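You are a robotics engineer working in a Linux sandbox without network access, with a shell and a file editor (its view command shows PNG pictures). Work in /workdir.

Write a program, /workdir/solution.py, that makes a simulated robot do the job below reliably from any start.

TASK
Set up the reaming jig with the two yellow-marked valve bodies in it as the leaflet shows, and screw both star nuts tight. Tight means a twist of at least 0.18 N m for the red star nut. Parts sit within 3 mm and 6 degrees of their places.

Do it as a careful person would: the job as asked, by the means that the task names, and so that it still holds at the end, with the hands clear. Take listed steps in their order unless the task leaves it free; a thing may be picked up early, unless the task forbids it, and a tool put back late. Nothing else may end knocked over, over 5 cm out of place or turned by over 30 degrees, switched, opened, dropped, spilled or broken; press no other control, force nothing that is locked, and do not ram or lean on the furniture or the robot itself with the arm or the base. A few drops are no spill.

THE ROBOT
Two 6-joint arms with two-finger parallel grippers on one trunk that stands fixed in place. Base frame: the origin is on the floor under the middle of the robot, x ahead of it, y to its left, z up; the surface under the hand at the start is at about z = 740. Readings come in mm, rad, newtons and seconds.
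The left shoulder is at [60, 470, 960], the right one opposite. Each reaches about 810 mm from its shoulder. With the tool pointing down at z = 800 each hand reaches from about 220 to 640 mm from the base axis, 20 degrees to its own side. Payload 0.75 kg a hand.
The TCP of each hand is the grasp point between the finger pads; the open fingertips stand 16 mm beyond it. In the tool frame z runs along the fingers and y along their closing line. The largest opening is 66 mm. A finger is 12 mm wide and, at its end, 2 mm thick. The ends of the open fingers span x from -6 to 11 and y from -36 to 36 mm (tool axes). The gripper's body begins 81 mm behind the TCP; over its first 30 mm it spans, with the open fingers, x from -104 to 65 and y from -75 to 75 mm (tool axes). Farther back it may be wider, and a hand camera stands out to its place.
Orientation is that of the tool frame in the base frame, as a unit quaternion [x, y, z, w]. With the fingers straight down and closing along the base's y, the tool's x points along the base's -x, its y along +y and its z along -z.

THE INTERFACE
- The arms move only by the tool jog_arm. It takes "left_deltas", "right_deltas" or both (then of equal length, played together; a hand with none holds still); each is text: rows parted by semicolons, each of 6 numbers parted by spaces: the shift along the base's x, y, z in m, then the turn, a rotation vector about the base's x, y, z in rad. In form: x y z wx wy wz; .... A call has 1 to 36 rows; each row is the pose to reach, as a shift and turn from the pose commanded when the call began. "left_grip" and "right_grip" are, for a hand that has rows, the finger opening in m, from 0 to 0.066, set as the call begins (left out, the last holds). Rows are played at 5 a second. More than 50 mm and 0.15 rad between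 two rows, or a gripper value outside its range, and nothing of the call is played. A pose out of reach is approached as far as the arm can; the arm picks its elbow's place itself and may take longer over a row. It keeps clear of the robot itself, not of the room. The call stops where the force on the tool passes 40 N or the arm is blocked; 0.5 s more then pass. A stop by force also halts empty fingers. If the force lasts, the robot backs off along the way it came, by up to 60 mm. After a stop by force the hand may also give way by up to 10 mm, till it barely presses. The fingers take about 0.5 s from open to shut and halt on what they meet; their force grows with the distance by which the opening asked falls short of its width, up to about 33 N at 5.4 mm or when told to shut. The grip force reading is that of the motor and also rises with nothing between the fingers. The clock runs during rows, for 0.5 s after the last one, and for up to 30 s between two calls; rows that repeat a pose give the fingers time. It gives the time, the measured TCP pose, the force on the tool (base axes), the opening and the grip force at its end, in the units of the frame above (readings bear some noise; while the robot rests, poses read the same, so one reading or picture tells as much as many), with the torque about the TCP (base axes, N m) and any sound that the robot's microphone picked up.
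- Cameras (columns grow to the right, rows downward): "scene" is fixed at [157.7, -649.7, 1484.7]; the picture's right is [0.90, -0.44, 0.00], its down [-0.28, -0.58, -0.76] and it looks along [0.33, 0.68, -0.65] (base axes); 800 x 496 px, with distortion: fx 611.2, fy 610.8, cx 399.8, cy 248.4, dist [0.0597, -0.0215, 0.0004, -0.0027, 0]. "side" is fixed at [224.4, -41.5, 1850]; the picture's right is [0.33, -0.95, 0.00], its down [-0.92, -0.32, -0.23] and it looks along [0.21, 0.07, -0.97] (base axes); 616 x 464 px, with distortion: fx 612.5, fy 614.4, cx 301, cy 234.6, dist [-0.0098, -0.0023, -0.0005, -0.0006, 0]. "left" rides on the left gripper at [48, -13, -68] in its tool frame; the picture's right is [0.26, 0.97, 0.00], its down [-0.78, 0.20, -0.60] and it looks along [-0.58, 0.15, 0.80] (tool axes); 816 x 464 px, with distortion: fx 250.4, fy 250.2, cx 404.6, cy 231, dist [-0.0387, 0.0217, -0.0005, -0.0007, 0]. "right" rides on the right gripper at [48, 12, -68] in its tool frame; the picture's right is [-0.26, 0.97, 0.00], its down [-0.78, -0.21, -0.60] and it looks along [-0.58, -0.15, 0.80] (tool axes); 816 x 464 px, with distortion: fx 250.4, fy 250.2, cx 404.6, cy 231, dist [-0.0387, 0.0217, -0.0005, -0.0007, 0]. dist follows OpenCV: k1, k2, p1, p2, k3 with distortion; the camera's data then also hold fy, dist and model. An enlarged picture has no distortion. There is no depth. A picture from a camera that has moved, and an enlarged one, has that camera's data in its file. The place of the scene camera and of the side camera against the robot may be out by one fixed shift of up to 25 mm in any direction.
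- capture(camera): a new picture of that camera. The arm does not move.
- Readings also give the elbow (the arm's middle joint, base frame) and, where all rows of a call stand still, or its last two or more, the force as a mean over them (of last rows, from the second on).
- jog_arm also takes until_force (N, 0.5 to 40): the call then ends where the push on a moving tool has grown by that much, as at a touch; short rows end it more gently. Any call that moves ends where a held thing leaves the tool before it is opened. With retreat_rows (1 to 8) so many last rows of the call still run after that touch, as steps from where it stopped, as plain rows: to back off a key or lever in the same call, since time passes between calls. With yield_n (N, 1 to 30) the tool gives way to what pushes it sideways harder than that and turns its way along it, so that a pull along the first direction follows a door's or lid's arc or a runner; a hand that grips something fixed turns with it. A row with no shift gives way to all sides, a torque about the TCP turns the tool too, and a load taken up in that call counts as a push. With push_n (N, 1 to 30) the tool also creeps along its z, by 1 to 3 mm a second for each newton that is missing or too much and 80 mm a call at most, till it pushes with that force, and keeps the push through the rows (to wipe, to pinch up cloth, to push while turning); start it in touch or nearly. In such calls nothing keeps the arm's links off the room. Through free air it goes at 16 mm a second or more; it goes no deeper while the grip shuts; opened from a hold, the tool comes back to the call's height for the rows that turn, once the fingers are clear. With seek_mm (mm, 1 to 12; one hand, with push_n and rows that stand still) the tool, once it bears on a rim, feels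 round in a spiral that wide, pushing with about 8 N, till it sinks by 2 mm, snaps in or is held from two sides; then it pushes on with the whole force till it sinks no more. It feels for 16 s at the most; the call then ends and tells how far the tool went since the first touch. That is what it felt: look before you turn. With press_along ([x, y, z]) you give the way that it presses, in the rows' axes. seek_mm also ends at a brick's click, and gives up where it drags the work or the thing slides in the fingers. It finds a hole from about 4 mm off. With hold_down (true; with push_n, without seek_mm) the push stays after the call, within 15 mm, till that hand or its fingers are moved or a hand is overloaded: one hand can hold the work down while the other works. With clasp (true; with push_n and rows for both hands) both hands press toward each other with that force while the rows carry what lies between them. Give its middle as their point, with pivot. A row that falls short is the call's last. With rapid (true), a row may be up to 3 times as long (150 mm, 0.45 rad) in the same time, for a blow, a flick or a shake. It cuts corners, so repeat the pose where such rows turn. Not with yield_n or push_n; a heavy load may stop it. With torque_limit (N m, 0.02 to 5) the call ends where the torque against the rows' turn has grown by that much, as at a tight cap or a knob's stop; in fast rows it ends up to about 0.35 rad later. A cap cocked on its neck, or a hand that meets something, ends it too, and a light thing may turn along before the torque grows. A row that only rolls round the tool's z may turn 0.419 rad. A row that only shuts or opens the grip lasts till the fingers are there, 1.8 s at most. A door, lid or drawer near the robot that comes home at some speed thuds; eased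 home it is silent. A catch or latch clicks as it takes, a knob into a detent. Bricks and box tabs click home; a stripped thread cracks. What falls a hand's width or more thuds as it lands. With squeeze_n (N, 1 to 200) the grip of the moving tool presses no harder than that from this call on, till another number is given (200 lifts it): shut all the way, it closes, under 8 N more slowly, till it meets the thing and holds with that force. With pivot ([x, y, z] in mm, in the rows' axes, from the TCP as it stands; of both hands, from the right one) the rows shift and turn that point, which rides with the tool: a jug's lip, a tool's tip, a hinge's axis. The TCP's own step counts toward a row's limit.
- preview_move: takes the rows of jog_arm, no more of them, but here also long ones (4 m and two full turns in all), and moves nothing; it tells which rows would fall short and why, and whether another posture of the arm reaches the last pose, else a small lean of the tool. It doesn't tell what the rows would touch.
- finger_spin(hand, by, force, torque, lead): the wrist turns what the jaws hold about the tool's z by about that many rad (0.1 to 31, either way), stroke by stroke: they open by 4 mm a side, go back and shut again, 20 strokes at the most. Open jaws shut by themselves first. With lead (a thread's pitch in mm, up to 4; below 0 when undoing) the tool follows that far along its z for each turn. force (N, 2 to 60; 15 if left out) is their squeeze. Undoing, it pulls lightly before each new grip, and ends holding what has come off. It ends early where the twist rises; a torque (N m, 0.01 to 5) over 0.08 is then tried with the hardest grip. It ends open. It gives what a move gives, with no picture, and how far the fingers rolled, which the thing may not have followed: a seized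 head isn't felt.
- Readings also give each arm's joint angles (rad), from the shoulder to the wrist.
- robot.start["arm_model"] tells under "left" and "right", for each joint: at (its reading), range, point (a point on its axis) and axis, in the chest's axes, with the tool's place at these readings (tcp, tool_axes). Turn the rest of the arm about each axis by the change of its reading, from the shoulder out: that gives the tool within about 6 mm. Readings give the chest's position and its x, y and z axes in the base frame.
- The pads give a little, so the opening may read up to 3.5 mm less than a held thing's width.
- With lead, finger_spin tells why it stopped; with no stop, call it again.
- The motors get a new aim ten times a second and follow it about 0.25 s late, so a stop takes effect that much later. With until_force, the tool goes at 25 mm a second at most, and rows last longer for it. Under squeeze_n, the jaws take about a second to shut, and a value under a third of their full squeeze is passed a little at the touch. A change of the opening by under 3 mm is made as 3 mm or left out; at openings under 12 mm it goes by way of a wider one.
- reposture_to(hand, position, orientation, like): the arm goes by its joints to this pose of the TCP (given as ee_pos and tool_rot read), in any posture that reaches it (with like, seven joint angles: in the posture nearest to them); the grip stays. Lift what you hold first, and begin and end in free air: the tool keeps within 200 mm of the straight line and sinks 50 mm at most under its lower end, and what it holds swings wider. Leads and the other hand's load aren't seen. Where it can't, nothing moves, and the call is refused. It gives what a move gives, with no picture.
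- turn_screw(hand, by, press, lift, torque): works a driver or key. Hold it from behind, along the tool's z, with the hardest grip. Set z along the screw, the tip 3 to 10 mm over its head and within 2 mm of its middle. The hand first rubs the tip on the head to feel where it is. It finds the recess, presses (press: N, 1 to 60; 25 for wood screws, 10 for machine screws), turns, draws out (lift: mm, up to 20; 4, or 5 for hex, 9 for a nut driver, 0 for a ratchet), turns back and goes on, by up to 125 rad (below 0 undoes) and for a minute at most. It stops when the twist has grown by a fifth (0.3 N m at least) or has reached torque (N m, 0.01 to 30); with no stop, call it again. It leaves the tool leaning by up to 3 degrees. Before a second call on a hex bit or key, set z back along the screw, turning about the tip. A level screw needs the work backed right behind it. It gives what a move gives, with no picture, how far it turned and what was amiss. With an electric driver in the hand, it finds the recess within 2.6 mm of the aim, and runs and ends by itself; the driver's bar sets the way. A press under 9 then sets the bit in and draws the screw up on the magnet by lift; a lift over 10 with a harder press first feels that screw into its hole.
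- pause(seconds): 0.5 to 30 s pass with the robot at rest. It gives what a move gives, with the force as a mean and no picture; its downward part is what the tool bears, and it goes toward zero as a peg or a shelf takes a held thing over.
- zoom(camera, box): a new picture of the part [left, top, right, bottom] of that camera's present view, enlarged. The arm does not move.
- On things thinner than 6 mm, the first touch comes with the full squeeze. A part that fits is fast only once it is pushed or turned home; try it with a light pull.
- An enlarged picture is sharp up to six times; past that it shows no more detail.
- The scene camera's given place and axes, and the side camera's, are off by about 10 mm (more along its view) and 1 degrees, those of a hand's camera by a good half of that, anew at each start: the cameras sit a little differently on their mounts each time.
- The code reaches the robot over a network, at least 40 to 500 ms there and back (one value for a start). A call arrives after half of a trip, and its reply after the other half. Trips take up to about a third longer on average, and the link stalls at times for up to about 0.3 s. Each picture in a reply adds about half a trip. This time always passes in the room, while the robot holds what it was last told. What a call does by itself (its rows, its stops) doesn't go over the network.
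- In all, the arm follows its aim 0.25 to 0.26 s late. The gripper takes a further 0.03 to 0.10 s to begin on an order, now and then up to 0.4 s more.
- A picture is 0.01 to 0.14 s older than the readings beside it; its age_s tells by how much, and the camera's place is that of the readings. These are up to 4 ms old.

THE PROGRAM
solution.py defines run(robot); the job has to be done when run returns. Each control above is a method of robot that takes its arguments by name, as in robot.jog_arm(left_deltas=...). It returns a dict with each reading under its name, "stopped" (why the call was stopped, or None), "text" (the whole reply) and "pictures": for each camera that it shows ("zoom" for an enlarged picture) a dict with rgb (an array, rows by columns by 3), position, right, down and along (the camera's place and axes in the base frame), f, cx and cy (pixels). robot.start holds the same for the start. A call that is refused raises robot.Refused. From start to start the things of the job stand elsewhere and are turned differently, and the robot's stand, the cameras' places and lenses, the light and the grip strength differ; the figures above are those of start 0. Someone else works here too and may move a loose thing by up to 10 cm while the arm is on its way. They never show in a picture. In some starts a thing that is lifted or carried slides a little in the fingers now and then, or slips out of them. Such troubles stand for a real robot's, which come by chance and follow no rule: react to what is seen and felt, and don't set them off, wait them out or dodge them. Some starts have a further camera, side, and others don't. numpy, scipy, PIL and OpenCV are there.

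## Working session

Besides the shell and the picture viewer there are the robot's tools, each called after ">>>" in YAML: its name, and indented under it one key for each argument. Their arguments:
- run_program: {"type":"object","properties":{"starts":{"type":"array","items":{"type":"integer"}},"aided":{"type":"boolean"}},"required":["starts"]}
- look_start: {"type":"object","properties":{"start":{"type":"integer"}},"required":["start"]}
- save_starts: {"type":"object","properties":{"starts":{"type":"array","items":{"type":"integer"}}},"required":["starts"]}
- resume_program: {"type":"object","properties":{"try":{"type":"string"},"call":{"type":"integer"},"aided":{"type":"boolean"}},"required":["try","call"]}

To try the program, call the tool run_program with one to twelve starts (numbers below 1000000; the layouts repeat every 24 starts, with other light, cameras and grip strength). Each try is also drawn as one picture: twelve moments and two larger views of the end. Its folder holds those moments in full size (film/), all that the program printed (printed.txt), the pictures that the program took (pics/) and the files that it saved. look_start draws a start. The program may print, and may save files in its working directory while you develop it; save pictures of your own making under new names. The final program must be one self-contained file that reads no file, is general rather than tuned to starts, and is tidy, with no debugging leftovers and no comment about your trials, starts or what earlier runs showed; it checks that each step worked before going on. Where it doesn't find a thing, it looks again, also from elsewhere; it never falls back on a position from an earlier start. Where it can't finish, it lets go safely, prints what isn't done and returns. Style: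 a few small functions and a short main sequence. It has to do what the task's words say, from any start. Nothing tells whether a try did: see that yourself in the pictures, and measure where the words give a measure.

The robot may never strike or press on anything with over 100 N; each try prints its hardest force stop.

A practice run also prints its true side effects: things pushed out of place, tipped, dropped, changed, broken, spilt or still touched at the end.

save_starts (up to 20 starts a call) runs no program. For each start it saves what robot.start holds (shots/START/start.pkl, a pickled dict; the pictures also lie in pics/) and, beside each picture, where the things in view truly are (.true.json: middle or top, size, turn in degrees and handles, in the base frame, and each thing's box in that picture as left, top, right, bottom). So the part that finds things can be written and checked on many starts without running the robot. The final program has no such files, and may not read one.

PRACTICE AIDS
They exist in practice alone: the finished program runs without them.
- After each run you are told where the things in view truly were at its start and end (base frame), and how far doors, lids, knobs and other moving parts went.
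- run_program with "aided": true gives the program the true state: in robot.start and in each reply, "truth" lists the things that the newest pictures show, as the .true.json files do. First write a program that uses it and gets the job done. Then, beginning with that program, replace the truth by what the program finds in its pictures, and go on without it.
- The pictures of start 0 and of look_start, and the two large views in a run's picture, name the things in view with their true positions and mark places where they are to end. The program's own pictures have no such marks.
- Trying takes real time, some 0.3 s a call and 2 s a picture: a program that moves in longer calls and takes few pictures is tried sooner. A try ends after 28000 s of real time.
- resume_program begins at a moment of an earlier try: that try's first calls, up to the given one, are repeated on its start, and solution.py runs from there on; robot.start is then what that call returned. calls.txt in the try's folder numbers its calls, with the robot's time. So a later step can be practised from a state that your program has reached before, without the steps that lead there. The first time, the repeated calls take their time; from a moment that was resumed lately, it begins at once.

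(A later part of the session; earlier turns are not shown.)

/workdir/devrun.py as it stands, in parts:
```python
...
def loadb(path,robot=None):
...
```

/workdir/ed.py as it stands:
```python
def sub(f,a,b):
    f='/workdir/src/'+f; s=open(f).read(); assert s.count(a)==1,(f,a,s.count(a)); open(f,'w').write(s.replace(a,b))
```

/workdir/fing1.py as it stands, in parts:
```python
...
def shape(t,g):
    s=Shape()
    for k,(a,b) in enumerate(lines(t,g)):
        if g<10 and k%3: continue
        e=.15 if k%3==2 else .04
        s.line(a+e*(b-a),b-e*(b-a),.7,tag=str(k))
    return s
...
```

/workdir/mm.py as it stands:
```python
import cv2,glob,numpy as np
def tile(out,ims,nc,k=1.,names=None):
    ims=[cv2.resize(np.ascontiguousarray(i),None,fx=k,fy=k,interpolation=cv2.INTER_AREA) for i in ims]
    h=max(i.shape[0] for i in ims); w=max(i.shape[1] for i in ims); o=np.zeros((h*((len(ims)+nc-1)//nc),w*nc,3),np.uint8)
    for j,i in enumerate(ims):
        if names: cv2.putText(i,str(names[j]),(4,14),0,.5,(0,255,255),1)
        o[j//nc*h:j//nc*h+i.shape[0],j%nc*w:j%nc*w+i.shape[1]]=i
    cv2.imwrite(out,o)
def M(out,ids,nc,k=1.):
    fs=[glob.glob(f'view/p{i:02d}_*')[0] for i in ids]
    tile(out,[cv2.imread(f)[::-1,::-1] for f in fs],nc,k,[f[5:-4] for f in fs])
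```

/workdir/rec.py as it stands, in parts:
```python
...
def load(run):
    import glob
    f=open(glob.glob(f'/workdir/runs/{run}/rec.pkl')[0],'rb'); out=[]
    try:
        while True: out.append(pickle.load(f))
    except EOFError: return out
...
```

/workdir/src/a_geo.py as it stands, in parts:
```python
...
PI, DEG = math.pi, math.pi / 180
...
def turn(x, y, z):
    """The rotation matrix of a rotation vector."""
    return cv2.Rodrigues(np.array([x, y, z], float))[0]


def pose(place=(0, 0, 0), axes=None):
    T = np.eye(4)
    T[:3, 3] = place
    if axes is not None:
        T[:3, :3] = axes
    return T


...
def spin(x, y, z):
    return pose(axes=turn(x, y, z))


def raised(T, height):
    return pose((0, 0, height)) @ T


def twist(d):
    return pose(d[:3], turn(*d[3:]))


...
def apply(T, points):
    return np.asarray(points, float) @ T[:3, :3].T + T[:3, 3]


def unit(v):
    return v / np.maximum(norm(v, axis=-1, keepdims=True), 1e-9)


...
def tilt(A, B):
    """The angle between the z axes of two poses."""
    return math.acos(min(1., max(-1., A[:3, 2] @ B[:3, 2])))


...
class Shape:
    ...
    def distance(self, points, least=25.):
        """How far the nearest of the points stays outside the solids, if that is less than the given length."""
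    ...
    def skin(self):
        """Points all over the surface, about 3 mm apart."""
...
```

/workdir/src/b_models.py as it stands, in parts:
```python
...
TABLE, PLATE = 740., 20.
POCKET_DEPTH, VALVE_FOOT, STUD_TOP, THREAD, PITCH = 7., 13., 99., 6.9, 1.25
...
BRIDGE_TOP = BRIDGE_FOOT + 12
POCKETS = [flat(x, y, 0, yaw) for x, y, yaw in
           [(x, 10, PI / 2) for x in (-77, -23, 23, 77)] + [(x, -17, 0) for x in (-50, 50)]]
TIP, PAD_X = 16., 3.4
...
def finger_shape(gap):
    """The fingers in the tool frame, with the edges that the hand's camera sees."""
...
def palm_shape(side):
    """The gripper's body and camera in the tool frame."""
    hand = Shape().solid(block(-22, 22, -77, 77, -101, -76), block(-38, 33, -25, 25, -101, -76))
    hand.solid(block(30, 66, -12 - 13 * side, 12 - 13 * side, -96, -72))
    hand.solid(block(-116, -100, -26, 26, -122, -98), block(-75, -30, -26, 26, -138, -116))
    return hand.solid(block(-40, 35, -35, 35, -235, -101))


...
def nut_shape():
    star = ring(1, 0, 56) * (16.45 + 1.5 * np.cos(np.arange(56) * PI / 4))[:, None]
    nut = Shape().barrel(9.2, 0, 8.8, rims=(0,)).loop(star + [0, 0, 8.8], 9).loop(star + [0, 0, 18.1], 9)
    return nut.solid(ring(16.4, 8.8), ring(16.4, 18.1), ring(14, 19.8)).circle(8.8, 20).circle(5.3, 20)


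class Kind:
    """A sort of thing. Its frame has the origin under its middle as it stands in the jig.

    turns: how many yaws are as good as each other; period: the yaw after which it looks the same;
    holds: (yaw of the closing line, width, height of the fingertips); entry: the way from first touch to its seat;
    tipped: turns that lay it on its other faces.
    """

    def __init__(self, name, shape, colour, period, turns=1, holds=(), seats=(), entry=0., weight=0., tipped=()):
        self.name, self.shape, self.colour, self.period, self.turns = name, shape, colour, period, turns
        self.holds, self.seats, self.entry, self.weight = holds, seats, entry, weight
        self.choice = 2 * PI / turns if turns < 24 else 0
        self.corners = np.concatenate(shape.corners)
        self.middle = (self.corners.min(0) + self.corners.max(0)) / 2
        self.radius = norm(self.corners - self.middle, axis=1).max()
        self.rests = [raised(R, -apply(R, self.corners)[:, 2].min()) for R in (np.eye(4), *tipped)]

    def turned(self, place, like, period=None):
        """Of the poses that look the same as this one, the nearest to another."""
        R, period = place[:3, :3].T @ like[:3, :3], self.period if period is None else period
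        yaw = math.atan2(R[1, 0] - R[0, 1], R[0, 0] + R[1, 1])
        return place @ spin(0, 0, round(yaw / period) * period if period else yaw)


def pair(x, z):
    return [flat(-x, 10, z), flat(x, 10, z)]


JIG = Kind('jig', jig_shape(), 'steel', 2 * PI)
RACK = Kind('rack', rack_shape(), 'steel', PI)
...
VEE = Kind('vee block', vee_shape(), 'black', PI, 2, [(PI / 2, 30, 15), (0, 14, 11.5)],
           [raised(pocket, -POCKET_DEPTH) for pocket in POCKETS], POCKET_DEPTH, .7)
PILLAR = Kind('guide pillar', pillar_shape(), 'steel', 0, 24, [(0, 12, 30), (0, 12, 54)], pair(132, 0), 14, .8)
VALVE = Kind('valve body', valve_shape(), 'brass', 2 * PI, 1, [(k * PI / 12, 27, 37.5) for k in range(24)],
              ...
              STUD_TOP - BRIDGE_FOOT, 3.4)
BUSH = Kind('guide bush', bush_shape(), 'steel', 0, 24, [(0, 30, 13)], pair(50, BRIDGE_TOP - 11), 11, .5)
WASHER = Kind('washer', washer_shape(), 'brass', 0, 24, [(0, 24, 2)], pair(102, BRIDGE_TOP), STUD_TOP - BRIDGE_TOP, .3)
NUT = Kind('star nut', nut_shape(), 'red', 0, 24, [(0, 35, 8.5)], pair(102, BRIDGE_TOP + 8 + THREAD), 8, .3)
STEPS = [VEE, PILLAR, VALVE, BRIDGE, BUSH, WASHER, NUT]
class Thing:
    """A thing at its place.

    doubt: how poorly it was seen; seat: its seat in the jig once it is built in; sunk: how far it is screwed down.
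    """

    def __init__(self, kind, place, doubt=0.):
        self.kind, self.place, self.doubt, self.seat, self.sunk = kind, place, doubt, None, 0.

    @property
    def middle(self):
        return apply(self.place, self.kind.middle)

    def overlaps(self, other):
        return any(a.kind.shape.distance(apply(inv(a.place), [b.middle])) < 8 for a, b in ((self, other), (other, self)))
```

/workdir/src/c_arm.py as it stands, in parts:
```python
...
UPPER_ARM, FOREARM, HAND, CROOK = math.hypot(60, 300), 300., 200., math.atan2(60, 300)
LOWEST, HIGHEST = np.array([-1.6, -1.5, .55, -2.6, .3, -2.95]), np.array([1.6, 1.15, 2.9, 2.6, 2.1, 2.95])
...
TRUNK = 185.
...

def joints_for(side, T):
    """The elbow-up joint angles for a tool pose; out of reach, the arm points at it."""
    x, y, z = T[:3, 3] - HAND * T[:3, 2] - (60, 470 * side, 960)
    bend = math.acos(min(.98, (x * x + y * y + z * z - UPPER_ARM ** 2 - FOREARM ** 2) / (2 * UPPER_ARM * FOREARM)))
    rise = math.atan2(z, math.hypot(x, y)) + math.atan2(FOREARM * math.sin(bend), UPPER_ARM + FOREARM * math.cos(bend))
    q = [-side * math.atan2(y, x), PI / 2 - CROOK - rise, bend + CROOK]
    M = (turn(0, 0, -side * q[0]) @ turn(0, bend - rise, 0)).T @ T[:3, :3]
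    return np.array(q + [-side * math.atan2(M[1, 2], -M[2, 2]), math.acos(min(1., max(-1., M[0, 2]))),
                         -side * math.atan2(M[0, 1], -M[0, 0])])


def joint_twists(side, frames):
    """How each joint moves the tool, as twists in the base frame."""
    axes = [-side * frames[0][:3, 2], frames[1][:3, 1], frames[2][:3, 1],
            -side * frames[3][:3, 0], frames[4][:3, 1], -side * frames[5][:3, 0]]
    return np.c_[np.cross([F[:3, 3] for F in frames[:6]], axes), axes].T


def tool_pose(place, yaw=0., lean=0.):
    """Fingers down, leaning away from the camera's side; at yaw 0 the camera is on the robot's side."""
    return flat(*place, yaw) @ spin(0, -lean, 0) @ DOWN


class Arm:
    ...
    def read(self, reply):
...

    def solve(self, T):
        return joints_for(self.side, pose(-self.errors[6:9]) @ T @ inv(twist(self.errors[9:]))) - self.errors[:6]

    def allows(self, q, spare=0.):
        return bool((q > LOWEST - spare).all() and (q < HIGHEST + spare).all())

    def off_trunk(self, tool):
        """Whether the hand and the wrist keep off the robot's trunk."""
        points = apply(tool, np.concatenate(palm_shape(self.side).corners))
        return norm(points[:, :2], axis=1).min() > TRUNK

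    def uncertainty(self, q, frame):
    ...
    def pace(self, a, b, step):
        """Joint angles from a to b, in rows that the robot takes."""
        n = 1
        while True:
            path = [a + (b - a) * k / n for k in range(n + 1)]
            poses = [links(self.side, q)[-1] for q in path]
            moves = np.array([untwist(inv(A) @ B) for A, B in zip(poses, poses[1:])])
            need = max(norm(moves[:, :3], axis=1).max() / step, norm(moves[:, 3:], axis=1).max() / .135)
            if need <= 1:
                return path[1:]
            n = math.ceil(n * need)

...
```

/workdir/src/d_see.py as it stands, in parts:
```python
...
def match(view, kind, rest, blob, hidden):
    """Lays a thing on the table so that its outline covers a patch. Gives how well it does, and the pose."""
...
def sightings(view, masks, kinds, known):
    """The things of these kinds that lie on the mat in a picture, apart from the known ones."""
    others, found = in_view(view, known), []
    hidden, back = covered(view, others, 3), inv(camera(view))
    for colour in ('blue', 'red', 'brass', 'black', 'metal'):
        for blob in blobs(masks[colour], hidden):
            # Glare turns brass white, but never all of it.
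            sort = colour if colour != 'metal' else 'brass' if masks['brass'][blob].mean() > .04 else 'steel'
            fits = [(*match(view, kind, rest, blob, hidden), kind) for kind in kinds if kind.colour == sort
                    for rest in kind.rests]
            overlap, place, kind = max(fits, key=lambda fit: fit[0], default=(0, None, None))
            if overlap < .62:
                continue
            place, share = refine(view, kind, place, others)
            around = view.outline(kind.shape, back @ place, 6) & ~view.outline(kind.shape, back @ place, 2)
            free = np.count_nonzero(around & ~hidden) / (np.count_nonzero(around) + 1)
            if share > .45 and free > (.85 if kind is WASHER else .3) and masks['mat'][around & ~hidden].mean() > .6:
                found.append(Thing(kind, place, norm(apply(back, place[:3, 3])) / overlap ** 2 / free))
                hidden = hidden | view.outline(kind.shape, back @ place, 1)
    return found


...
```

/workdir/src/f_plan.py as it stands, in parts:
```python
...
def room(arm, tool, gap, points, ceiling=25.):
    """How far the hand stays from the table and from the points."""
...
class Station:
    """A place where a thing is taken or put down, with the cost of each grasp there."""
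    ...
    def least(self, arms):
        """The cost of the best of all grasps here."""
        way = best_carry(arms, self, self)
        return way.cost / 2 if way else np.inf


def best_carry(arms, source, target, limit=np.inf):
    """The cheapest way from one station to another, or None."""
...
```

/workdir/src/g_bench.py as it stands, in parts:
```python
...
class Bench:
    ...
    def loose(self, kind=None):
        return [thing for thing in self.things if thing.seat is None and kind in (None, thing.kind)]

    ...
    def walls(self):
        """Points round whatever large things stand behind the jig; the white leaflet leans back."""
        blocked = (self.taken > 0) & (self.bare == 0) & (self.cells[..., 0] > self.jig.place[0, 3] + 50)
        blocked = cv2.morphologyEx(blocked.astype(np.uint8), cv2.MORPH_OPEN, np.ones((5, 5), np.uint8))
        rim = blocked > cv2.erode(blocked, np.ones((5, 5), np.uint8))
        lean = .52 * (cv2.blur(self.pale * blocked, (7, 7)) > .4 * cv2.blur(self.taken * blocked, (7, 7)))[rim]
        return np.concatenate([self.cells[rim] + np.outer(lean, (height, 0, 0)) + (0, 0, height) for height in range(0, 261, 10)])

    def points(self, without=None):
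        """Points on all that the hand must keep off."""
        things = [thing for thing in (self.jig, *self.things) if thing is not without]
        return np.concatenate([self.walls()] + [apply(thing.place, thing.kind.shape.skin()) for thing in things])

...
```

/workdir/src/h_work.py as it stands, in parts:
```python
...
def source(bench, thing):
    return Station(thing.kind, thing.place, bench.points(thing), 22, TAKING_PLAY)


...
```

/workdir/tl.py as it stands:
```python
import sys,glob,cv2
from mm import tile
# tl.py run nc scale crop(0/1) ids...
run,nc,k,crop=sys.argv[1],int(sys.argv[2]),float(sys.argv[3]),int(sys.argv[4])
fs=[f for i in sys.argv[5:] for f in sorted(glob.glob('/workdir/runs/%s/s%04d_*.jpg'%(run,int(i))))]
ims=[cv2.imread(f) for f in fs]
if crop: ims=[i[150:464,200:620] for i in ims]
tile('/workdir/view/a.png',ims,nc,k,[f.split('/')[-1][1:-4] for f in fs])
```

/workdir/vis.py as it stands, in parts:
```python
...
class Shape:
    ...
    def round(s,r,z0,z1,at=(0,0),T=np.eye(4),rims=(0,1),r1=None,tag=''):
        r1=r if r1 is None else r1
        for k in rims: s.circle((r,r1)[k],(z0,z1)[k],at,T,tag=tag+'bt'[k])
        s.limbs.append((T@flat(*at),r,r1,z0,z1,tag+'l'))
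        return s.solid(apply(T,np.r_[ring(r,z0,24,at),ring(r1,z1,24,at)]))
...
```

```bash
cd /workdir; cat > t20.py <<'EOF'
from devrun import *
def f(i):
    b=loadb('sv/%d.pkl'%i); out=[]
    for t in b.loose():
        if t.kind is RACK: continue
        s=source(b,t); w=best_carry(b.arms,s,s); c=w.cost/2 if w else np.inf
        if c>2.5:
            free=Station(t.kind,t.place,np.array([[*t.place[:2,3],0.]]),22,14)
            jig=Station(t.kind,t.place,np.r_[b.walls(),apply(b.jig.place,JIG.shape.skin())],22,14)
            out.append('%s(%d,%d) c%.1f t%s jig%.1f free%.1f'%(t.kind.name.split()[-1][:4],*t.place[:2,3],c,w and int(np.degrees(tilt(w.take,DOWN))),jig.least(b.arms),free.least(b.arms)))
    if out: print(i,'; '.join(out),flush=True)
from multiprocessing import Pool
with Pool(2) as p: p.map(f,range(24),1)
EOF
export OMP_NUM_THREADS=1 OPENBLAS_NUM_THREADS=1; time python t20.py | sort -n
```

```text
2 body(640,37) c3.0 t44 jig3.0 free3.0; wash(619,-47) cinf tNone jiginf free2.2
3 wash(576,29) c3.5 t37 jig3.5 free2.2
5 bloc(599,-70) cinf tNone jiginf free1.9; bloc(602,96) cinf tNone jiginf free1.6; bush(604,-131) c2.6 t22 jig2.6 free1.2; bloc(437,75) c12.0 t36 jig10.8 free0.1
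7 bloc(573,59) c4.3 t45 jig1.7 free1.7
8 body(739,-209) c7.4 t55 jig6.0 free6.0; body(652,29) c4.6 t44 jig4.6 free3.2; bloc(647,78) c4.2 t37 jig4.2 free2.2
11 bloc(552,90) c3.1 t7 jig3.1 free0.5
13 body(622,-11) c13.6 t44 jig13.6 free2.9; bloc(608,114) cinf tNone jiginf free1.5
14 bloc(687,442) c3.9 t15 jig1.0 free1.0
15 bloc(628,-58) c3.1 t36 jig3.1 free2.6; bloc(600,22) c7.6 t44 jig7.6 free3.1
20 bloc(678,164) c2.7 t45 jig2.7 free2.7; bloc(467,75) c19.9 t54 jig19.9 free0.1
real	0m53.878s
user	1m42.773s
sys	0m0.343s
```

```bash
cd /workdir; cat > t21.py <<'EOF'
from devrun import *
import c_arm
print([np.round(j['range'],2).tolist() for j in pickle.load(open('shots/0/start.pkl','rb'))['arm_model']['left']['joints']])
CASES=[(2,619,-47),(5,599,-70),(5,602,96),(5,437,75),(13,608,114),(13,622,-11),(15,600,22),(20,467,75),(8,739,-209),(8,652,29),(8,647,78)]
def f(c):
    b=loadb('sv/%d.pkl'%c[0]); t=min(b.loose(),key=lambda t:norm(t.place[:2,3]-c[1:])); P=b.points(t); P=P[norm(P[:,:2]-t.place[:2,3],axis=1)<250]
    rows=[]
    for arm,yaw,lean,roll in product(b.arms,range(0,360,5),range(-54,55,4),(0,-12,12)):
        if t.kind is WASHER and roll: continue
        skew=(yaw+45)%90-45 if t.kind is VEE else 0
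        if t.kind is VEE: h=15; w=30*abs(math.sin(yaw*DEG))+14*abs(math.cos(yaw*DEG))
        else: _,w,h=t.kind.holds[0]
        tool=t.place@tool_pose((0,0,h+3*math.cos(lean*DEG)+5*abs(math.sin(lean*DEG))),yaw*DEG,lean*DEG)@spin(roll*DEG,0,0)@pose(-PAD)
        q=arm.solve(tool); lo=LOWEST.copy(); lo[2]=.41
        if not((q>lo).all() and (q<HIGHEST).all()): continue
        rows.append((min(room(arm,raised(tool,k),w+14,P,20) for k in (0,11)),q[2],abs(skew),abs(roll),lean,yaw))
    R=np.array(rows); out=[]
    for name,m in (('plain',(R[:,1]>.55)&(R[:,2]<1)&(R[:,3]<1)),('elbow',(R[:,2]<1)&(R[:,3]<1)),('roll',(R[:,1]>.55)&(R[:,2]<1)),('sk15',(R[:,1]>.55)&(R[:,2]<16)&(R[:,3]<1)),('sk30',(R[:,1]>.55)&(R[:,2]<31)&(R[:,3]<1)),('sk45',(R[:,1]>.55)&(R[:,3]<1))):
        if m.any() and (t.kind is VEE or name[0]!='s'): r=R[m][(R[m][:,0]-.01*np.abs(R[m][:,4])).argmax()]; out.append('%s %.0f(l%d q%.2f)'%(name,r[0],r[4],r[1]))
    print(c,t.kind.name[:3],' | '.join(out),flush=True)
from multiprocessing import Pool
with Pool(2) as p: p.map(f,CASES,1)
EOF
export OMP_NUM_THREADS=1 OPENBLAS_NUM_THREADS=1; time python t21.py
```

```text
Traceback (most recent call last):
  File "/workdir/t21.py", line 3, in <module>
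    print([np.round(j['range'],2).tolist() for j in pickle.load(open('shots/0/start.pkl','rb'))['arm_model']['left']['joints']])
                                                    ~~~~~~~~~~~~~~~~~~~~~~~~~~~~~~~~~~~~~~~~~~~~~~~~~~~~~~~~~~~~~~~~^^^^^^^^^^
KeyError: 'joints'

real	0m1.024s
user	0m0.890s
sys	0m0.115s
```

```bash
cd /workdir; python -c "
import pickle;m=pickle.load(open('shots/0/start.pkl','rb'))['arm_model']['left'];print(str(m)[:700])"; sed -i '3d' t21.py; export OMP_NUM_THREADS=1 OPENBLAS_NUM_THREADS=1; time python t21.py
```

```text
{'at': [0.45309, 0.04398, 0.00017, 1.46032, 0.00175, 1.653, 0.45152], 'range': [[-3.05433, 3.05433], [-1.81514, 1.22173], [0.0, 0.0], [0.03491, 3.10669], [-3.05433, 3.05433], [-1.8326, 2.19911], [-3.05433, 3.05433]], 'point': [[60.0, 470.0, -48.0], [60.0, 470.0, 0.0], [60.0, 470.0, 0.0], [125.4, 438.2, 297.1], [304.8, 350.8, 310.4], [394.5, 307.2, 317.0], [392.9, 307.7, 212.3]], 'axis': [[0.0, 0.0, -1.0], [0.4377, 0.8991, 0.0], [0.0, 0.0, 0.0], [0.4377, 0.8991, 0.0], [-0.8971, 0.4367, -0.0664], [0.4378, 0.8991, -0.0018], [0.015, -0.0053, 0.9999]], 'slides': [False, False, False, False, False, False, False], 'tcp': [391.6, 308.2, 117.3], 'tool_axes': [[-0.9999, 0.0008, 0.0142], [0.0008, 1.0, 
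(2, 619, -47) was plain 2(l-42 q0.90) | elbow 2(l-42 q0.90) | roll 2(l-42 q0.90)
(5, 599, -70) vee plain -1(l30 q0.81) | elbow -1(l30 q0.81) | roll 11(l30 q0.82) | sk15 10(l30 q0.81) | sk30 10(l30 q0.81) | sk45 10(l30 q0.81)
(5, 602, 96) vee plain -1(l26 q0.71) | elbow -1(l26 q0.71) | roll 10(l-18 q0.70) | sk15 -1(l26 q0.71) | sk30 7(l38 q0.82) | sk45 9(l26 q0.74)
(13, 608, 114) vee plain -13(l-26 q0.81) | elbow -13(l-26 q0.81) | roll 14(l30 q0.76) | sk15 2(l46 q0.83) | sk30 12(l42 q0.89) | sk45 12(l42 q0.89)
(13, 622, -11) val plain 8(l42 q0.78) | elbow 8(l42 q0.78) | roll 12(l38 q0.73)
(15, 600, 22) vee plain 3(l46 q0.86) | elbow 3(l46 q0.86) | roll 3(l46 q0.86) | sk15 4(l46 q0.86) | sk30 4(l46 q0.86) | sk45 4(l46 q0.86)
(5, 437, 75) vee plain 2(l-38 q1.22) | elbow 2(l-38 q1.22) | roll 6(l-42 q1.70) | sk15 5(l-46 q1.74) | sk30 11(l-10 q1.20) | sk45 11(l-10 q1.20)
(8, 739, -209) val plain 20(l50 q0.79) | elbow 20(l50 q0.79) | roll 20(l-46 q0.78)
(8, 652, 29) val plain 18(l46 q0.79) | elbow 18(l46 q0.79) | roll 20(l42 q0.74)
(8, 647, 78) vee plain 7(l34 q0.73) | elbow 7(l34 q0.73) | roll 9(l30 q0.77) | sk15 12(l34 q0.81) | sk30 12(l34 q0.81) | sk45 12(l34 q0.81)
(20, 467, 75) vee plain 1(l54 q1.88) | elbow 1(l54 q1.88) | roll 5(l50 q1.72) | sk15 5(l54 q1.74) | sk30 7(l54 q1.68) | sk45 7(l54 q1.68)
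real	0m31.902s
user	0m56.957s
sys	0m0.195s
```

```bash
cd /workdir; cat > t22.py <<'EOF'
# slips: time and way since the grip, per run
import glob,pickle,numpy as np,sys,re
def it(d):
    f=open(d+'/rec.pkl','rb')
    try:
        while True: yield pickle.load(f)
    except EOFError: pass
for d in sorted(x for p in sys.argv[1:] for x in glob.glob('runs/'+p)):
    if not glob.glob(d+'/rec.pkl'): continue
    g=None; n=0; out=[]
    for k,(name,a,r) in enumerate(it(d)):
        for h in ('left','right'):
            if a.get(h+'_grip')==0 and 't' in r: g=(h,r['t'],np.array(r[h+'_ee_pos']),k); n+=1; first=True
        if g and 'left the tool' in str(r.get('stopped')):
            p=np.array(r[g[0]+'_ee_pos']); out.append('#%d call%d +%d dt%.1f dz%.0f dxy%.0f'%(n,k,k-g[3],r['t']-g[1],p[2]-g[2][2],np.hypot(*(p-g[2])[:2])))
    print(d[5:],n,'grips',out)
EOF
python t22.py '01[0-5]*' '022*'; grep -h "left the" -r runs/022_start12/calls.txt | head -3; python - <<'EOF'
import sys; sys.path.insert(0,'/workdir')
from t22 import it
for k,(n,a,r) in enumerate(it('/workdir/runs/022_start12')):
    if k==147: print(r['text'][:900]); break
EOF
```

```text
010_start0 0 grips []
011_start0 8 grips []
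011_start7 0 grips []
012_start0 1 grips []
013_start0 4 grips ['#4 call107 +1 dt2.2 dz26 dxy1']
013_start3 4 grips []
013_start7 0 grips []
014_start0 1 grips []
014_start3 1 grips []
014_start7 1 grips []
015_start0 18 grips ['#11 call277 +2 dt3.2 dz152 dxy6']
015_start7 22 grips ['#20 call491 +2 dt3.0 dz27 dxy3']
022_start12 24 grips ['#6 call147 +3 dt9.3 dz45 dxy175', '#8 call365 +1 dt2.2 dz24 dxy5', '#21 call2564 +2 dt3.8 dz94 dxy29']
022_start3 6 grips []
022_start5 7 grips []
022_start8 11 grips []
t: 269.3
left_ee_pos: [300.6, 489.4, 1019.6]
left_tool_rot: [0.0, 1.0, -0.007, 0.004]
left_wrist_force: [1.7, -0.4, 0.1]
left_mean force: [1.94, 0.51, -0.38]
left_wrist_torque: [-0.02, 0.01, 0.01]
left_finger_gap: 37.4
left_grasp_force: 0.0
left_joint angles: [-0.094, -0.384, 0.0, 2.093, 0.016, 1.428, -0.096]
left_elbow: [3.0, 465.0, 1259.9]
right_ee_pos: [473.7, -123.6, 811.1]
right_tool_rot: [0.659, 0.73, -0.107, 0.142]
right_wrist_force: [0.9, 0.4, 1.5]
right_mean force: [1.54, 1.36, 1.47]
right_wrist_torque: [-0.08, 0.04, -0.04]
right_finger_gap: 0.0
right_grasp_force: 16.2
right_joint angles: [0.803, 1.007, 0.0, 0.805, -0.291, 1.541, 2.311]
right_elbow: [257.9, -265.0, 1070.0]
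right joints allow a turn about the tool's z of: [0.698, -5.236]
chest position: [-0.1, -0.1, 960.0]
chest axes: [[1.0, 0.0, 0.0], [0.0, 1.0, 0.0], [0.0, 0.0, 1.0]]
stopped in row 5 (right hand): the held thin
```

```bash
cd /workdir; awk '$1>=190 && $1<=232' runs/022_start8/log.txt | grep -v ' cal \| settle ' | cut -c1-260; python - <<'EOF'
import sys; sys.argv=sys.argv[:1]; sys.path.insert(0,'/workdir')
from t22 import it
import numpy as np
for k,(n,a,r) in enumerate(it('/workdir/runs/022_start8')):
    if 197<=k<=209 and n!='capture': print(k,n,a.get('left_deltas','').count(';')+1,r['left_ee_pos'],r['left_wrist_force'],r['left_finger_gap'],np.delete(r['left_joint angles'],2),(r['stopped'] or '')[:110])
    if k>209: break
EOF
```

```text
 192   379   seat 0.83 [1.0 0.2 1.7] 3.11
 192   379 MOVE valve body <650.9 30.8 740.7 y4.2 t0.2> relay <390.0 240.0 740.0 y-45.0 t0.0> left 27 8.30 <645.6 35.3 795.4 y139.2 t45.1> <390.0 246.8 794.8 y90.0 t45.0>
 196   390   locate <650.9 30.8 740.7 y4.2 t0.2> <651.7 30.1 738.4 y4.6 t0.8> 0.61
 201   399   gripped 26.80 27 [-0.1 -0.7 0.7]
 203   404 TROUBLE stopped in row 5 (left hand): the arm was blocked; the commanded pose is now the measured one
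 207   412 TROUBLE stopped in row 4 (left hand): the force on the tool passed its limit at 40 N (the readings are from after the stop); the commanded pose is now the measured one
 213   424   in hand 0.63 [0.6 0.1 1.2] [1.0 -6.7 0.0] 26.80
 218   432   lower [-2.3 -4.0 -11.5] [1.1 -1.8 -2.9] [-0.1 1.1 -1.4] [-1.1 1.6 -0.6] [-1.6 1.8 -0.6] [-1.7 1.4 -0.1]
 220   436 MOVE guide pillar <512.5 332.5 758.3 y59.5 t0.4> [132.0 10.0] <565.5 -52.2 760.0 y-90.0 t0.0> left 12 5.05 <503.5 341.8 822.7 y-45.4 t55.4> <553.4 -48.9 824.5 y-15.0 t55.0>
 224   449   locate <512.5 332.5 758.3 y59.5 t0.4> <512.7 333.4 756.4 y59.5 t0.4> 0.83
 227   455   gripped 10.80 12 [-0.3 1.8 -0.8]
 232   473   in hand 0.79 [0.7 -0.3 -0.2] [-0.3 0.1 -0.4] 10.80
197 jog_arm 3 [656.0, 60.6, 817.4] [-7.3, 5.1, 1.7] 40.4 [ 0.576  1.093  0.784  0.211  0.473 -0.232] 
198 jog_arm 3 [656.2, 59.6, 803.7] [2.1, -0.7, 2.3] 40.4 [ 0.576  1.114  0.792  0.236  0.433 -0.255] 
199 jog_arm 2 [655.9, 60.4, 801.9] [0.0, 0.0, 1.8] 40.4 [ 0.576  1.115  0.792  0.227  0.433 -0.246] 
200 jog_arm 2 [655.9, 61.9, 800.3] [0.1, 0.0, 1.5] 40.4 [ 0.574  1.117  0.794  0.225  0.433 -0.243] 
201 jog_arm 4 [655.9, 62.0, 800.0] [2.3, -1.7, 1.9] 26.8 [ 0.572  1.117  0.794  0.236  0.435 -0.255] 
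202 jog_arm 6 [652.5, 62.5, 815.6] [5.1, -3.0, -6.2] 26.8 [ 0.576  1.077  0.813  0.209  0.466 -0.222] 
203 jog_arm 16 [641.5, 65.3, 832.6] [0.8, -0.2, -1.6] 26.8 [ 0.578  1.061  0.737  0.169  0.67  -0.18 ] stopped in row 5 (left hand): the arm was blocked; the commanded pose is now the measured one
204 jog_arm 6 [645.6, 63.4, 859.4] [2.1, -0.3, -5.6] 26.8 [ 0.578  1.035  0.707  0.161  0.702 -0.162] 
205 jog_arm 4 [648.9, 60.7, 933.0] [1.1, -0.9, -5.6] 26.8 [ 0.578  0.995  0.552  0.143  0.867 -0.136] 
206 reposture_to 1 [649.2, 60.5, 933.3] [-0.3, 0.2, -2.4] 26.8 [ 0.578  0.995  0.553  0.143  0.864 -0.136] 
207 jog_arm 15 [594.3, 76.9, 834.8] [-5.8, 4.5, -2.6] 26.8 [ 0.639  0.983  0.798 -0.016  0.909  0.269] stopped in row 4 (left hand): the force on the tool passed its limit at 40 N (the readings are from after the 
208 jog_arm 5 [601.4, 75.3, 857.0] [4.0, -2.6, -4.8] 26.8 [ 0.634  0.974  0.749 -0.014  0.941  0.269] 
209 jog_arm 4 [606.9, 70.1, 910.9] [-1.6, 1.0, -2.9] 26.8 [ 0.634  0.955  0.616 -0.007  1.056  0.258] 
```

```bash
cd /workdir; python - <<'EOF'
import sys; sys.argv=sys.argv[:1]; sys.path.insert(0,'/workdir')
from t22 import it
import numpy as np
for k,(n,a,r) in enumerate(it('/workdir/runs/022_start8')):
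    if k in(202,203,204,205,207): print(k,[tuple(int(float(v)*1000) for v in row.split()[:3])+(round(float(row.split()[4]),2),) for row in a['left_deltas'].split(';')][:9])
    if k in (203,207): print(r['text'][r['text'].index('stopped'):][:600])
    if k>209: break
EOF
python tl.py 022_start8 2 1 0 196 213
```

```text
202 [(0, -1, 10, -0.01), (0, -2, 20, -0.01), (0, -4, 30, -0.02), (0, -5, 40, -0.03), (0, -6, 50, -0.03), (0, -6, 50, -0.03)]
203 [(-1, 0, 27, 0.0), (-3, 1, 55, 0.0), (-5, 1, 83, 0.0), (-7, 1, 110, 0.0), (-9, 1, 138, 0.0), (-19, 28, 131, 0.03), (-34, 55, 125, 0.06), (-53, 81, 120, 0.08), (-75, 106, 116, 0.09)]
stopped in row 5 (left hand): the arm was blocked; the commanded pose is now the measured one
204 [(1, -1, 10, -0.01), (2, -2, 20, -0.02), (4, -2, 30, -0.03), (5, -3, 41, -0.04), (6, -4, 51, -0.05), (6, -4, 51, -0.05)]
205 [(0, 0, 22, -0.01), (1, -1, 45, -0.02), (0, 0, 72, -0.02), (0, 0, 72, -0.02)]
207 [(-18, 2, -11, 0.1), (-38, 7, -21, 0.18), (-58, 15, -31, 0.25), (-79, 24, -39, 0.31), (-100, 35, -45, 0.35), (-121, 49, -51, 0.38), (-142, 64, -55, 0.39), (-163, 80, -58, 0.38), (-183, 98, -59, 0.36)]
stopped in row 4 (left hand): the force on the tool passed its limit at 40 N (the readings are from after the stop); the commanded pose is now the measured one
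```

View /workdir/view/a.png

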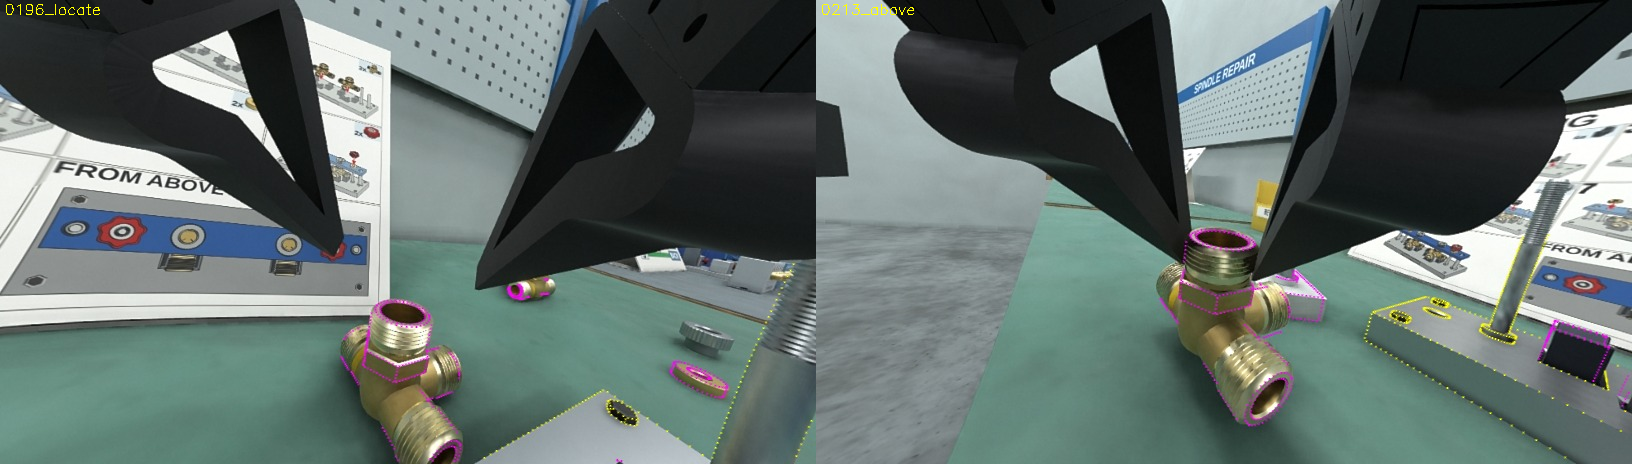

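```bash
cd /workdir; cp -r src src_022; python - <<'EOF'
from ed import sub
s=open('src/c_arm.py').read()
a=s.index('def joints_for'); b=s.index('def joint_twists')
s=s[:a]+'''def joints_for(side, T, least_elbow=.4):
    """The elbow-up joint angles for a tool pose or an array of them; out of reach, the arm points at it."""
    x, y, z = np.moveaxis(T[..., :3, 3] - HAND * T[..., :3, 2] - (60, 470 * side, 960), -1, 0)
    stretch = (x * x + y * y + z * z - UPPER_ARM ** 2 - FOREARM ** 2) / (2 * UPPER_ARM * FOREARM)
    bend, yaw = np.arccos(np.clip(stretch, -1, math.cos(least_elbow - CROOK))), np.arctan2(y, x)
    rise = np.arctan2(z, np.hypot(x, y)) + np.arctan2(FOREARM * np.sin(bend), UPPER_ARM + FOREARM * np.cos(bend))
    M = Rotation.from_euler('ZY', np.c_[np.ravel(yaw), np.ravel(bend - rise)]).inv().as_matrix()
    M = M.reshape(*T.shape[:-2], 3, 3) @ T[..., :3, :3]
    return np.stack([-side * yaw, PI / 2 - CROOK - rise, bend + CROOK, -side * np.arctan2(M[..., 1, 2], -M[..., 2, 2]),
                     np.arccos(M[..., 0, 2].clip(-1, 1)), -side * np.arctan2(M[..., 0, 1], -M[..., 0, 0])], -1)


'''+s[b:]
open('src/c_arm.py','w').write(s)
sub('c_arm.py','''    def solve(self, T):
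        return joints_for(self.side, pose(-self.errors[6:9]) @ T @ inv(twist(self.errors[9:]))) - self.errors[:6]

    def allows(self, q, spare=0.):
        return bool((q > LOWEST - spare).all() and (q < HIGHEST + spare).all())

    def off_trunk(self, tool):
        """Whether the hand and the wrist keep off the robot's trunk."""
        points = apply(tool, np.concatenate(palm_shape(self.side).corners))
        return norm(points[:, :2], axis=1).min() > TRUNK
''','''    def solve(self, T, least_elbow=.4):
        T = pose(-self.errors[6:9]) @ T @ inv(twist(self.errors[9:]))
        return joints_for(self.side, T, least_elbow + self.errors[2]) - self.errors[:6]

    def allows(self, q, spare=0.):
        return ((q > LOWEST - spare) & (q < HIGHEST + spare)).all(-1)

    def aloft(self, tool):
        """Whether the hand and the wrist keep off the robot's trunk and the table."""
        corners = np.concatenate(palm_shape(self.side).corners)
        x, y, z = np.moveaxis(tool[..., :3, :3] @ corners.T + tool[..., :3, 3:], -2, 0)
        return ((np.hypot(x, y) > TRUNK) & (z > TABLE + 4)).all(-1)
''')
sub('c_arm.py','''        """Joint angles from a to b, in rows that the robot takes."""
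        n = 1
''','''        """Joint angles from a to b, in rows that the robot takes; shorter ones with the arm stretched out."""
        n = 1
''')
sub('c_arm.py','''            need = max(norm(moves[:, :3], axis=1).max() / step, norm(moves[:, 3:], axis=1).max() / .135)
''','''            bend = min(a[2], b[2]) - CROOK
            need = max(norm(moves[:, :3], axis=1).max() / min(step, 12 + 22 * bend ** 2), norm(moves[:, 3:], axis=1).max() / .135,
                       abs(b[2] - a[2]) / n / (.02 + .12 * bend))
''')
# models
sub('b_models.py','''NUT = Kind('star nut', nut_shape(), 'red', 0, 24, [(0, 35, 8.5)], pair(102, BRIDGE_TOP + 8 + THREAD), 8, .3)''',
'''NUT = Kind('star nut', nut_shape(), 'red', 0, ROUND, [(0, 35, 8.5)], pair(102, BRIDGE_TOP + 8 + THREAD), 8, .3, [ON_END, UPSIDE_DOWN])''')
sub('b_models.py',"0, 24, [(0, 24, 2)]","0, ROUND, [(0, 24, 2)]")
sub('b_models.py',"0, 24, [(0, 30, 13)], pair(50, BRIDGE_TOP - 11), 11, .5)","0, ROUND, [(0, 30, 13)], pair(50, BRIDGE_TOP - 11), 11, .5, [ON_END, UPSIDE_DOWN])")
sub('b_models.py',"0, 24, [(0, 12, 30), (0, 12, 54)], pair(132, 0), 14, .8)","0, ROUND, [(0, 12, 30), (0, 12, 54)], pair(132, 0), 14, .8,\n              [spin(0, PI / 2 + .06, 0)])")
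sub('b_models.py',"for pocket in POCKETS], POCKET_DEPTH, .7)","for pocket in POCKETS], POCKET_DEPTH, .7, [ON_FACE, ON_END, UPSIDE_DOWN])")
sub('b_models.py',"JIG = Kind(","ON_FACE, ON_END, UPSIDE_DOWN = spin(PI / 2, 0, 0), spin(0, PI / 2, 0), spin(PI, 0, 0)\nJIG = Kind(")
sub('b_models.py',"if turns < 24 else 0","if turns < ROUND else 0")
sub('b_models.py',"class Kind:","ROUND = 48\n\n\nclass Kind:")
sub('b_models.py','''    def overlaps(self, other):''','''    @property
    def upright(self):
        return self.place[2, 2] > .98

    def overlaps(self, other):''')
sub('d_see.py','''            fits = [(*match(view, kind, rest, blob, hidden), kind) for kind in kinds if kind.colour == sort
                    for rest in kind.rests]
''','''            fits = [(*match(view, kind, kind.rests[0], blob, hidden), kind) for kind in kinds if kind.colour == sort]
''')
EOF
cat > src/f_plan.py <<'EOF'
from d_see import *  #dev


# ---------------------------------------------------------------- choosing grasps and ways

LEANS = np.radians([0] + [k * lean for lean in (8, 16, 23, 30, 37, 41, 45, 50, 55, 67, 80, 90, 127, 135, 143) for k in (1, -1)] + [180])
PAD = np.array([PAD_X, 0, TIP - 3])
TAKING_PLAY, PUTTING_PLAY, EXTRA_MOVE = 14., 6., 2.5
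Move = namedtuple('Move', 'source target arm width grasp take put cost')


@lru_cache
def grasps(kind):
    """The ways to hold a thing: the tool's poses in the thing's frame, and the widths there."""
    tools = [tool_pose((0, 0, height + 3 * math.cos(lean) + 5 * abs(math.sin(lean))), yaw, lean) @ pose(-PAD)
             for (yaw, _, height), lean in product(kind.holds, LEANS)]
    return np.array(tools), np.repeat([width for _, width, _ in kind.holds], len(LEANS))


@lru_cache
def variants(kind, askew):
    """For each grasp, the tool's poses that give it and their extra costs.

    They differ by the thing's symmetry; askew, also by small turns that the thing follows as the fingers shut.
    """
    roll = 13 * DEG if kind.holds[0][2] > 5 else 5 * DEG
    tweaks = list(product((0, roll, -roll), (0, .33, -.33) if kind is VEE else (0,))) if askew else [(0, 0)]
    turns = np.array([spin(0, 0, 2 * PI * k / kind.turns) for k in range(kind.turns)])
    tools = [turns[:, None] @ spin(0, 0, skew) @ grasps(kind)[0] @ pose(PAD) @ pose((0, 0, -9 * abs(r)), turn(r, 0, 0)) @ pose(-PAD)
             for r, skew in tweaks]
    return np.concatenate(tools).swapaxes(0, 1), np.repeat([1.5 * (r != 0) + 2.5 * (skew != 0) for r, skew in tweaks], kind.turns)


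def room(arm, tool, gap, points, ceiling=25.):
    """How far the hand stays from the table and from the points."""
    fingers, palm, back = finger_shape(round(gap)), palm_shape(arm.side), inv(tool)
    tips = apply(tool, np.concatenate(fingers.corners[::2]))[:, 2].min()
    lowest = apply(tool, np.concatenate(palm.corners + fingers.corners[1::2]))[:, 2].min()
    points = points[points[:, 2] > min(tips - 1, lowest - ceiling)]
    inside = apply(back, points)
    return min(fingers.distance(inside[points[:, 2] > tips - 1], ceiling), palm.distance(inside, ceiling + 4) - 4,
               lowest - TABLE - 4, ceiling if tips > TABLE - 2.5 else -1)


def strain(arm, tools, rise):
    """How awkward it is for the arm to work at each of these tool poses and straight above it."""
    costs, fair = np.full(tools.shape[:-2], np.inf), (np.abs(tools[..., 2, 1]) < .4) & (tools[..., 2, 2] < 0)
    if fair.any():
        tools = tools[fair]
        low, high = arm.solve(tools), arm.solve(raised(tools, rise))
        margin = np.minimum(np.minimum(low, high) - LOWEST, HIGHEST - np.maximum(low, high))
        sight = tools[:, 2, :3] @ unit(PAD - arm.mount[:3, 3])
        cost = (np.arccos(-tools[:, 2, 2].clip(-1, 1)) / (45 * DEG)) ** 2 + (np.maximum(0., sight + .75) / .35) ** 2
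        cost += (np.maximum(1 - margin / .35, 0) ** 2).sum(1) * 1.5 + (low[:, 5] / 4) ** 2
        possible = (margin.min(1) > 0) & (np.abs(low - high).max(1) < .6) & arm.aloft(tools) & arm.aloft(tools @ pose((0, 0, -20)))
        costs[fair] = np.where(possible, cost, np.inf)
    return costs


class Station:
    """A place where a thing is taken or put down, with the cost of each arm's grasps there.

    The costs start as the arm's strain alone; what tight room adds is worked out as it is needed.
    """

    def __init__(self, bench, kind, place, points, rise, play=TAKING_PLAY, seat=None, thing=None):
        self.arms, self.kind, self.place, self.rise, self.play = bench.arms, kind, place, rise, play
        self.seat, self.thing = seat, thing
        self.points = points[norm(points[:, :2] - place[:2, 3], axis=1) < 280]
        self.own = apply(place, kind.shape.skin())
        tools, extra = variants(kind, thing is not None)
        self.tools = place @ tools
        self.costs = np.concatenate([strain(arm, self.tools, rise) + extra + bench.grudge(arm, self.tools) for arm in self.arms])
        self.least, self.checked = self.costs.min(1), np.zeros(self.costs.shape, bool)

    def choice(self, k):
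        """The arm, the grasp's number and the tool's pose of a row's cheapest variant."""
        side, index = divmod(k, len(self.tools))
        return self.arms[side], index, self.tools[index, self.costs[k].argmin()]

    def confirm(self, k):
        """Whether a row's cost is final; if not, works out more of it."""
        (arm, index, tool), best = self.choice(k), self.costs[k].argmin()
        if self.checked[k, best]:
            return True
        space = 12. if palm_shape(arm.side).distance(apply(inv(tool), self.own), 6) > 5 else 0.
        for height in (0, self.rise / 2):
            space = space > .5 and room(arm, raised(tool, height), grasps(self.kind)[1][index] + self.play, self.points, space)
        self.costs[k, best] += (6 / (space + .5)) ** 2 - .23 if space > .5 else np.inf
        self.least[k], self.checked[k, best] = self.costs[k].min(), True
        return False

    def ease(self):
        """The cost of the best of all grasps here."""
        while self.least.min() < np.inf and not self.confirm(self.least.argmin()):
            pass
        return self.least.min()


def cheapest_chain(sources, stops, seat, direct):
    """By the costs as they stand: the legs from a source by way of stops to a seat, as (from, to, row)."""
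    stations = [seat, *stops]
    table = np.array([station.least for station in stations])
    ahead = np.r_[0, np.full(len(stops), np.inf)]
    for _ in range(3):
        ahead[1:] = (table[1:] + (table + ahead[:, None]).min(0)).min(1) + EXTRA_MOVE
    table += ahead[:, None]
    choices = table if direct else np.r_[np.full_like(table[:1], np.inf), table[1:]]
    here, legs = min(sources, key=lambda source: (source.least + choices.min(0)).min()), []
    while here is not seat:
        total = choices + here.least
        if total.min() == np.inf:
            return []
        i, k = np.unravel_index(total.argmin(), total.shape)
        legs.append((here, stations[i], k))
        here, choices = stations[i], table
    return legs


def route(sources, stops, seat, direct=True):
    """The first move on the cheapest way from one of the sources to a seat, with the cost of the whole way; or None."""
    while True:
        legs = cheapest_chain(sources, stops, seat, direct)
        if not legs:
            return None
        if all(station.confirm(k) for *ends, k in legs for station in ends):
            source, target, k = legs[0]
            (arm, index, take), put = source.choice(k), target.choice(k)[2]
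            turned = source.costs[k].argmin() % source.kind.turns
            cost = sum(a.least[row] + b.least[row] + EXTRA_MOVE for a, b, row in legs) - EXTRA_MOVE
            return Move(source, target, arm, grasps(source.kind)[1][index], variants(source.kind, False)[0][index, turned], take, put, cost)
EOF
```

```text
(no output)
```

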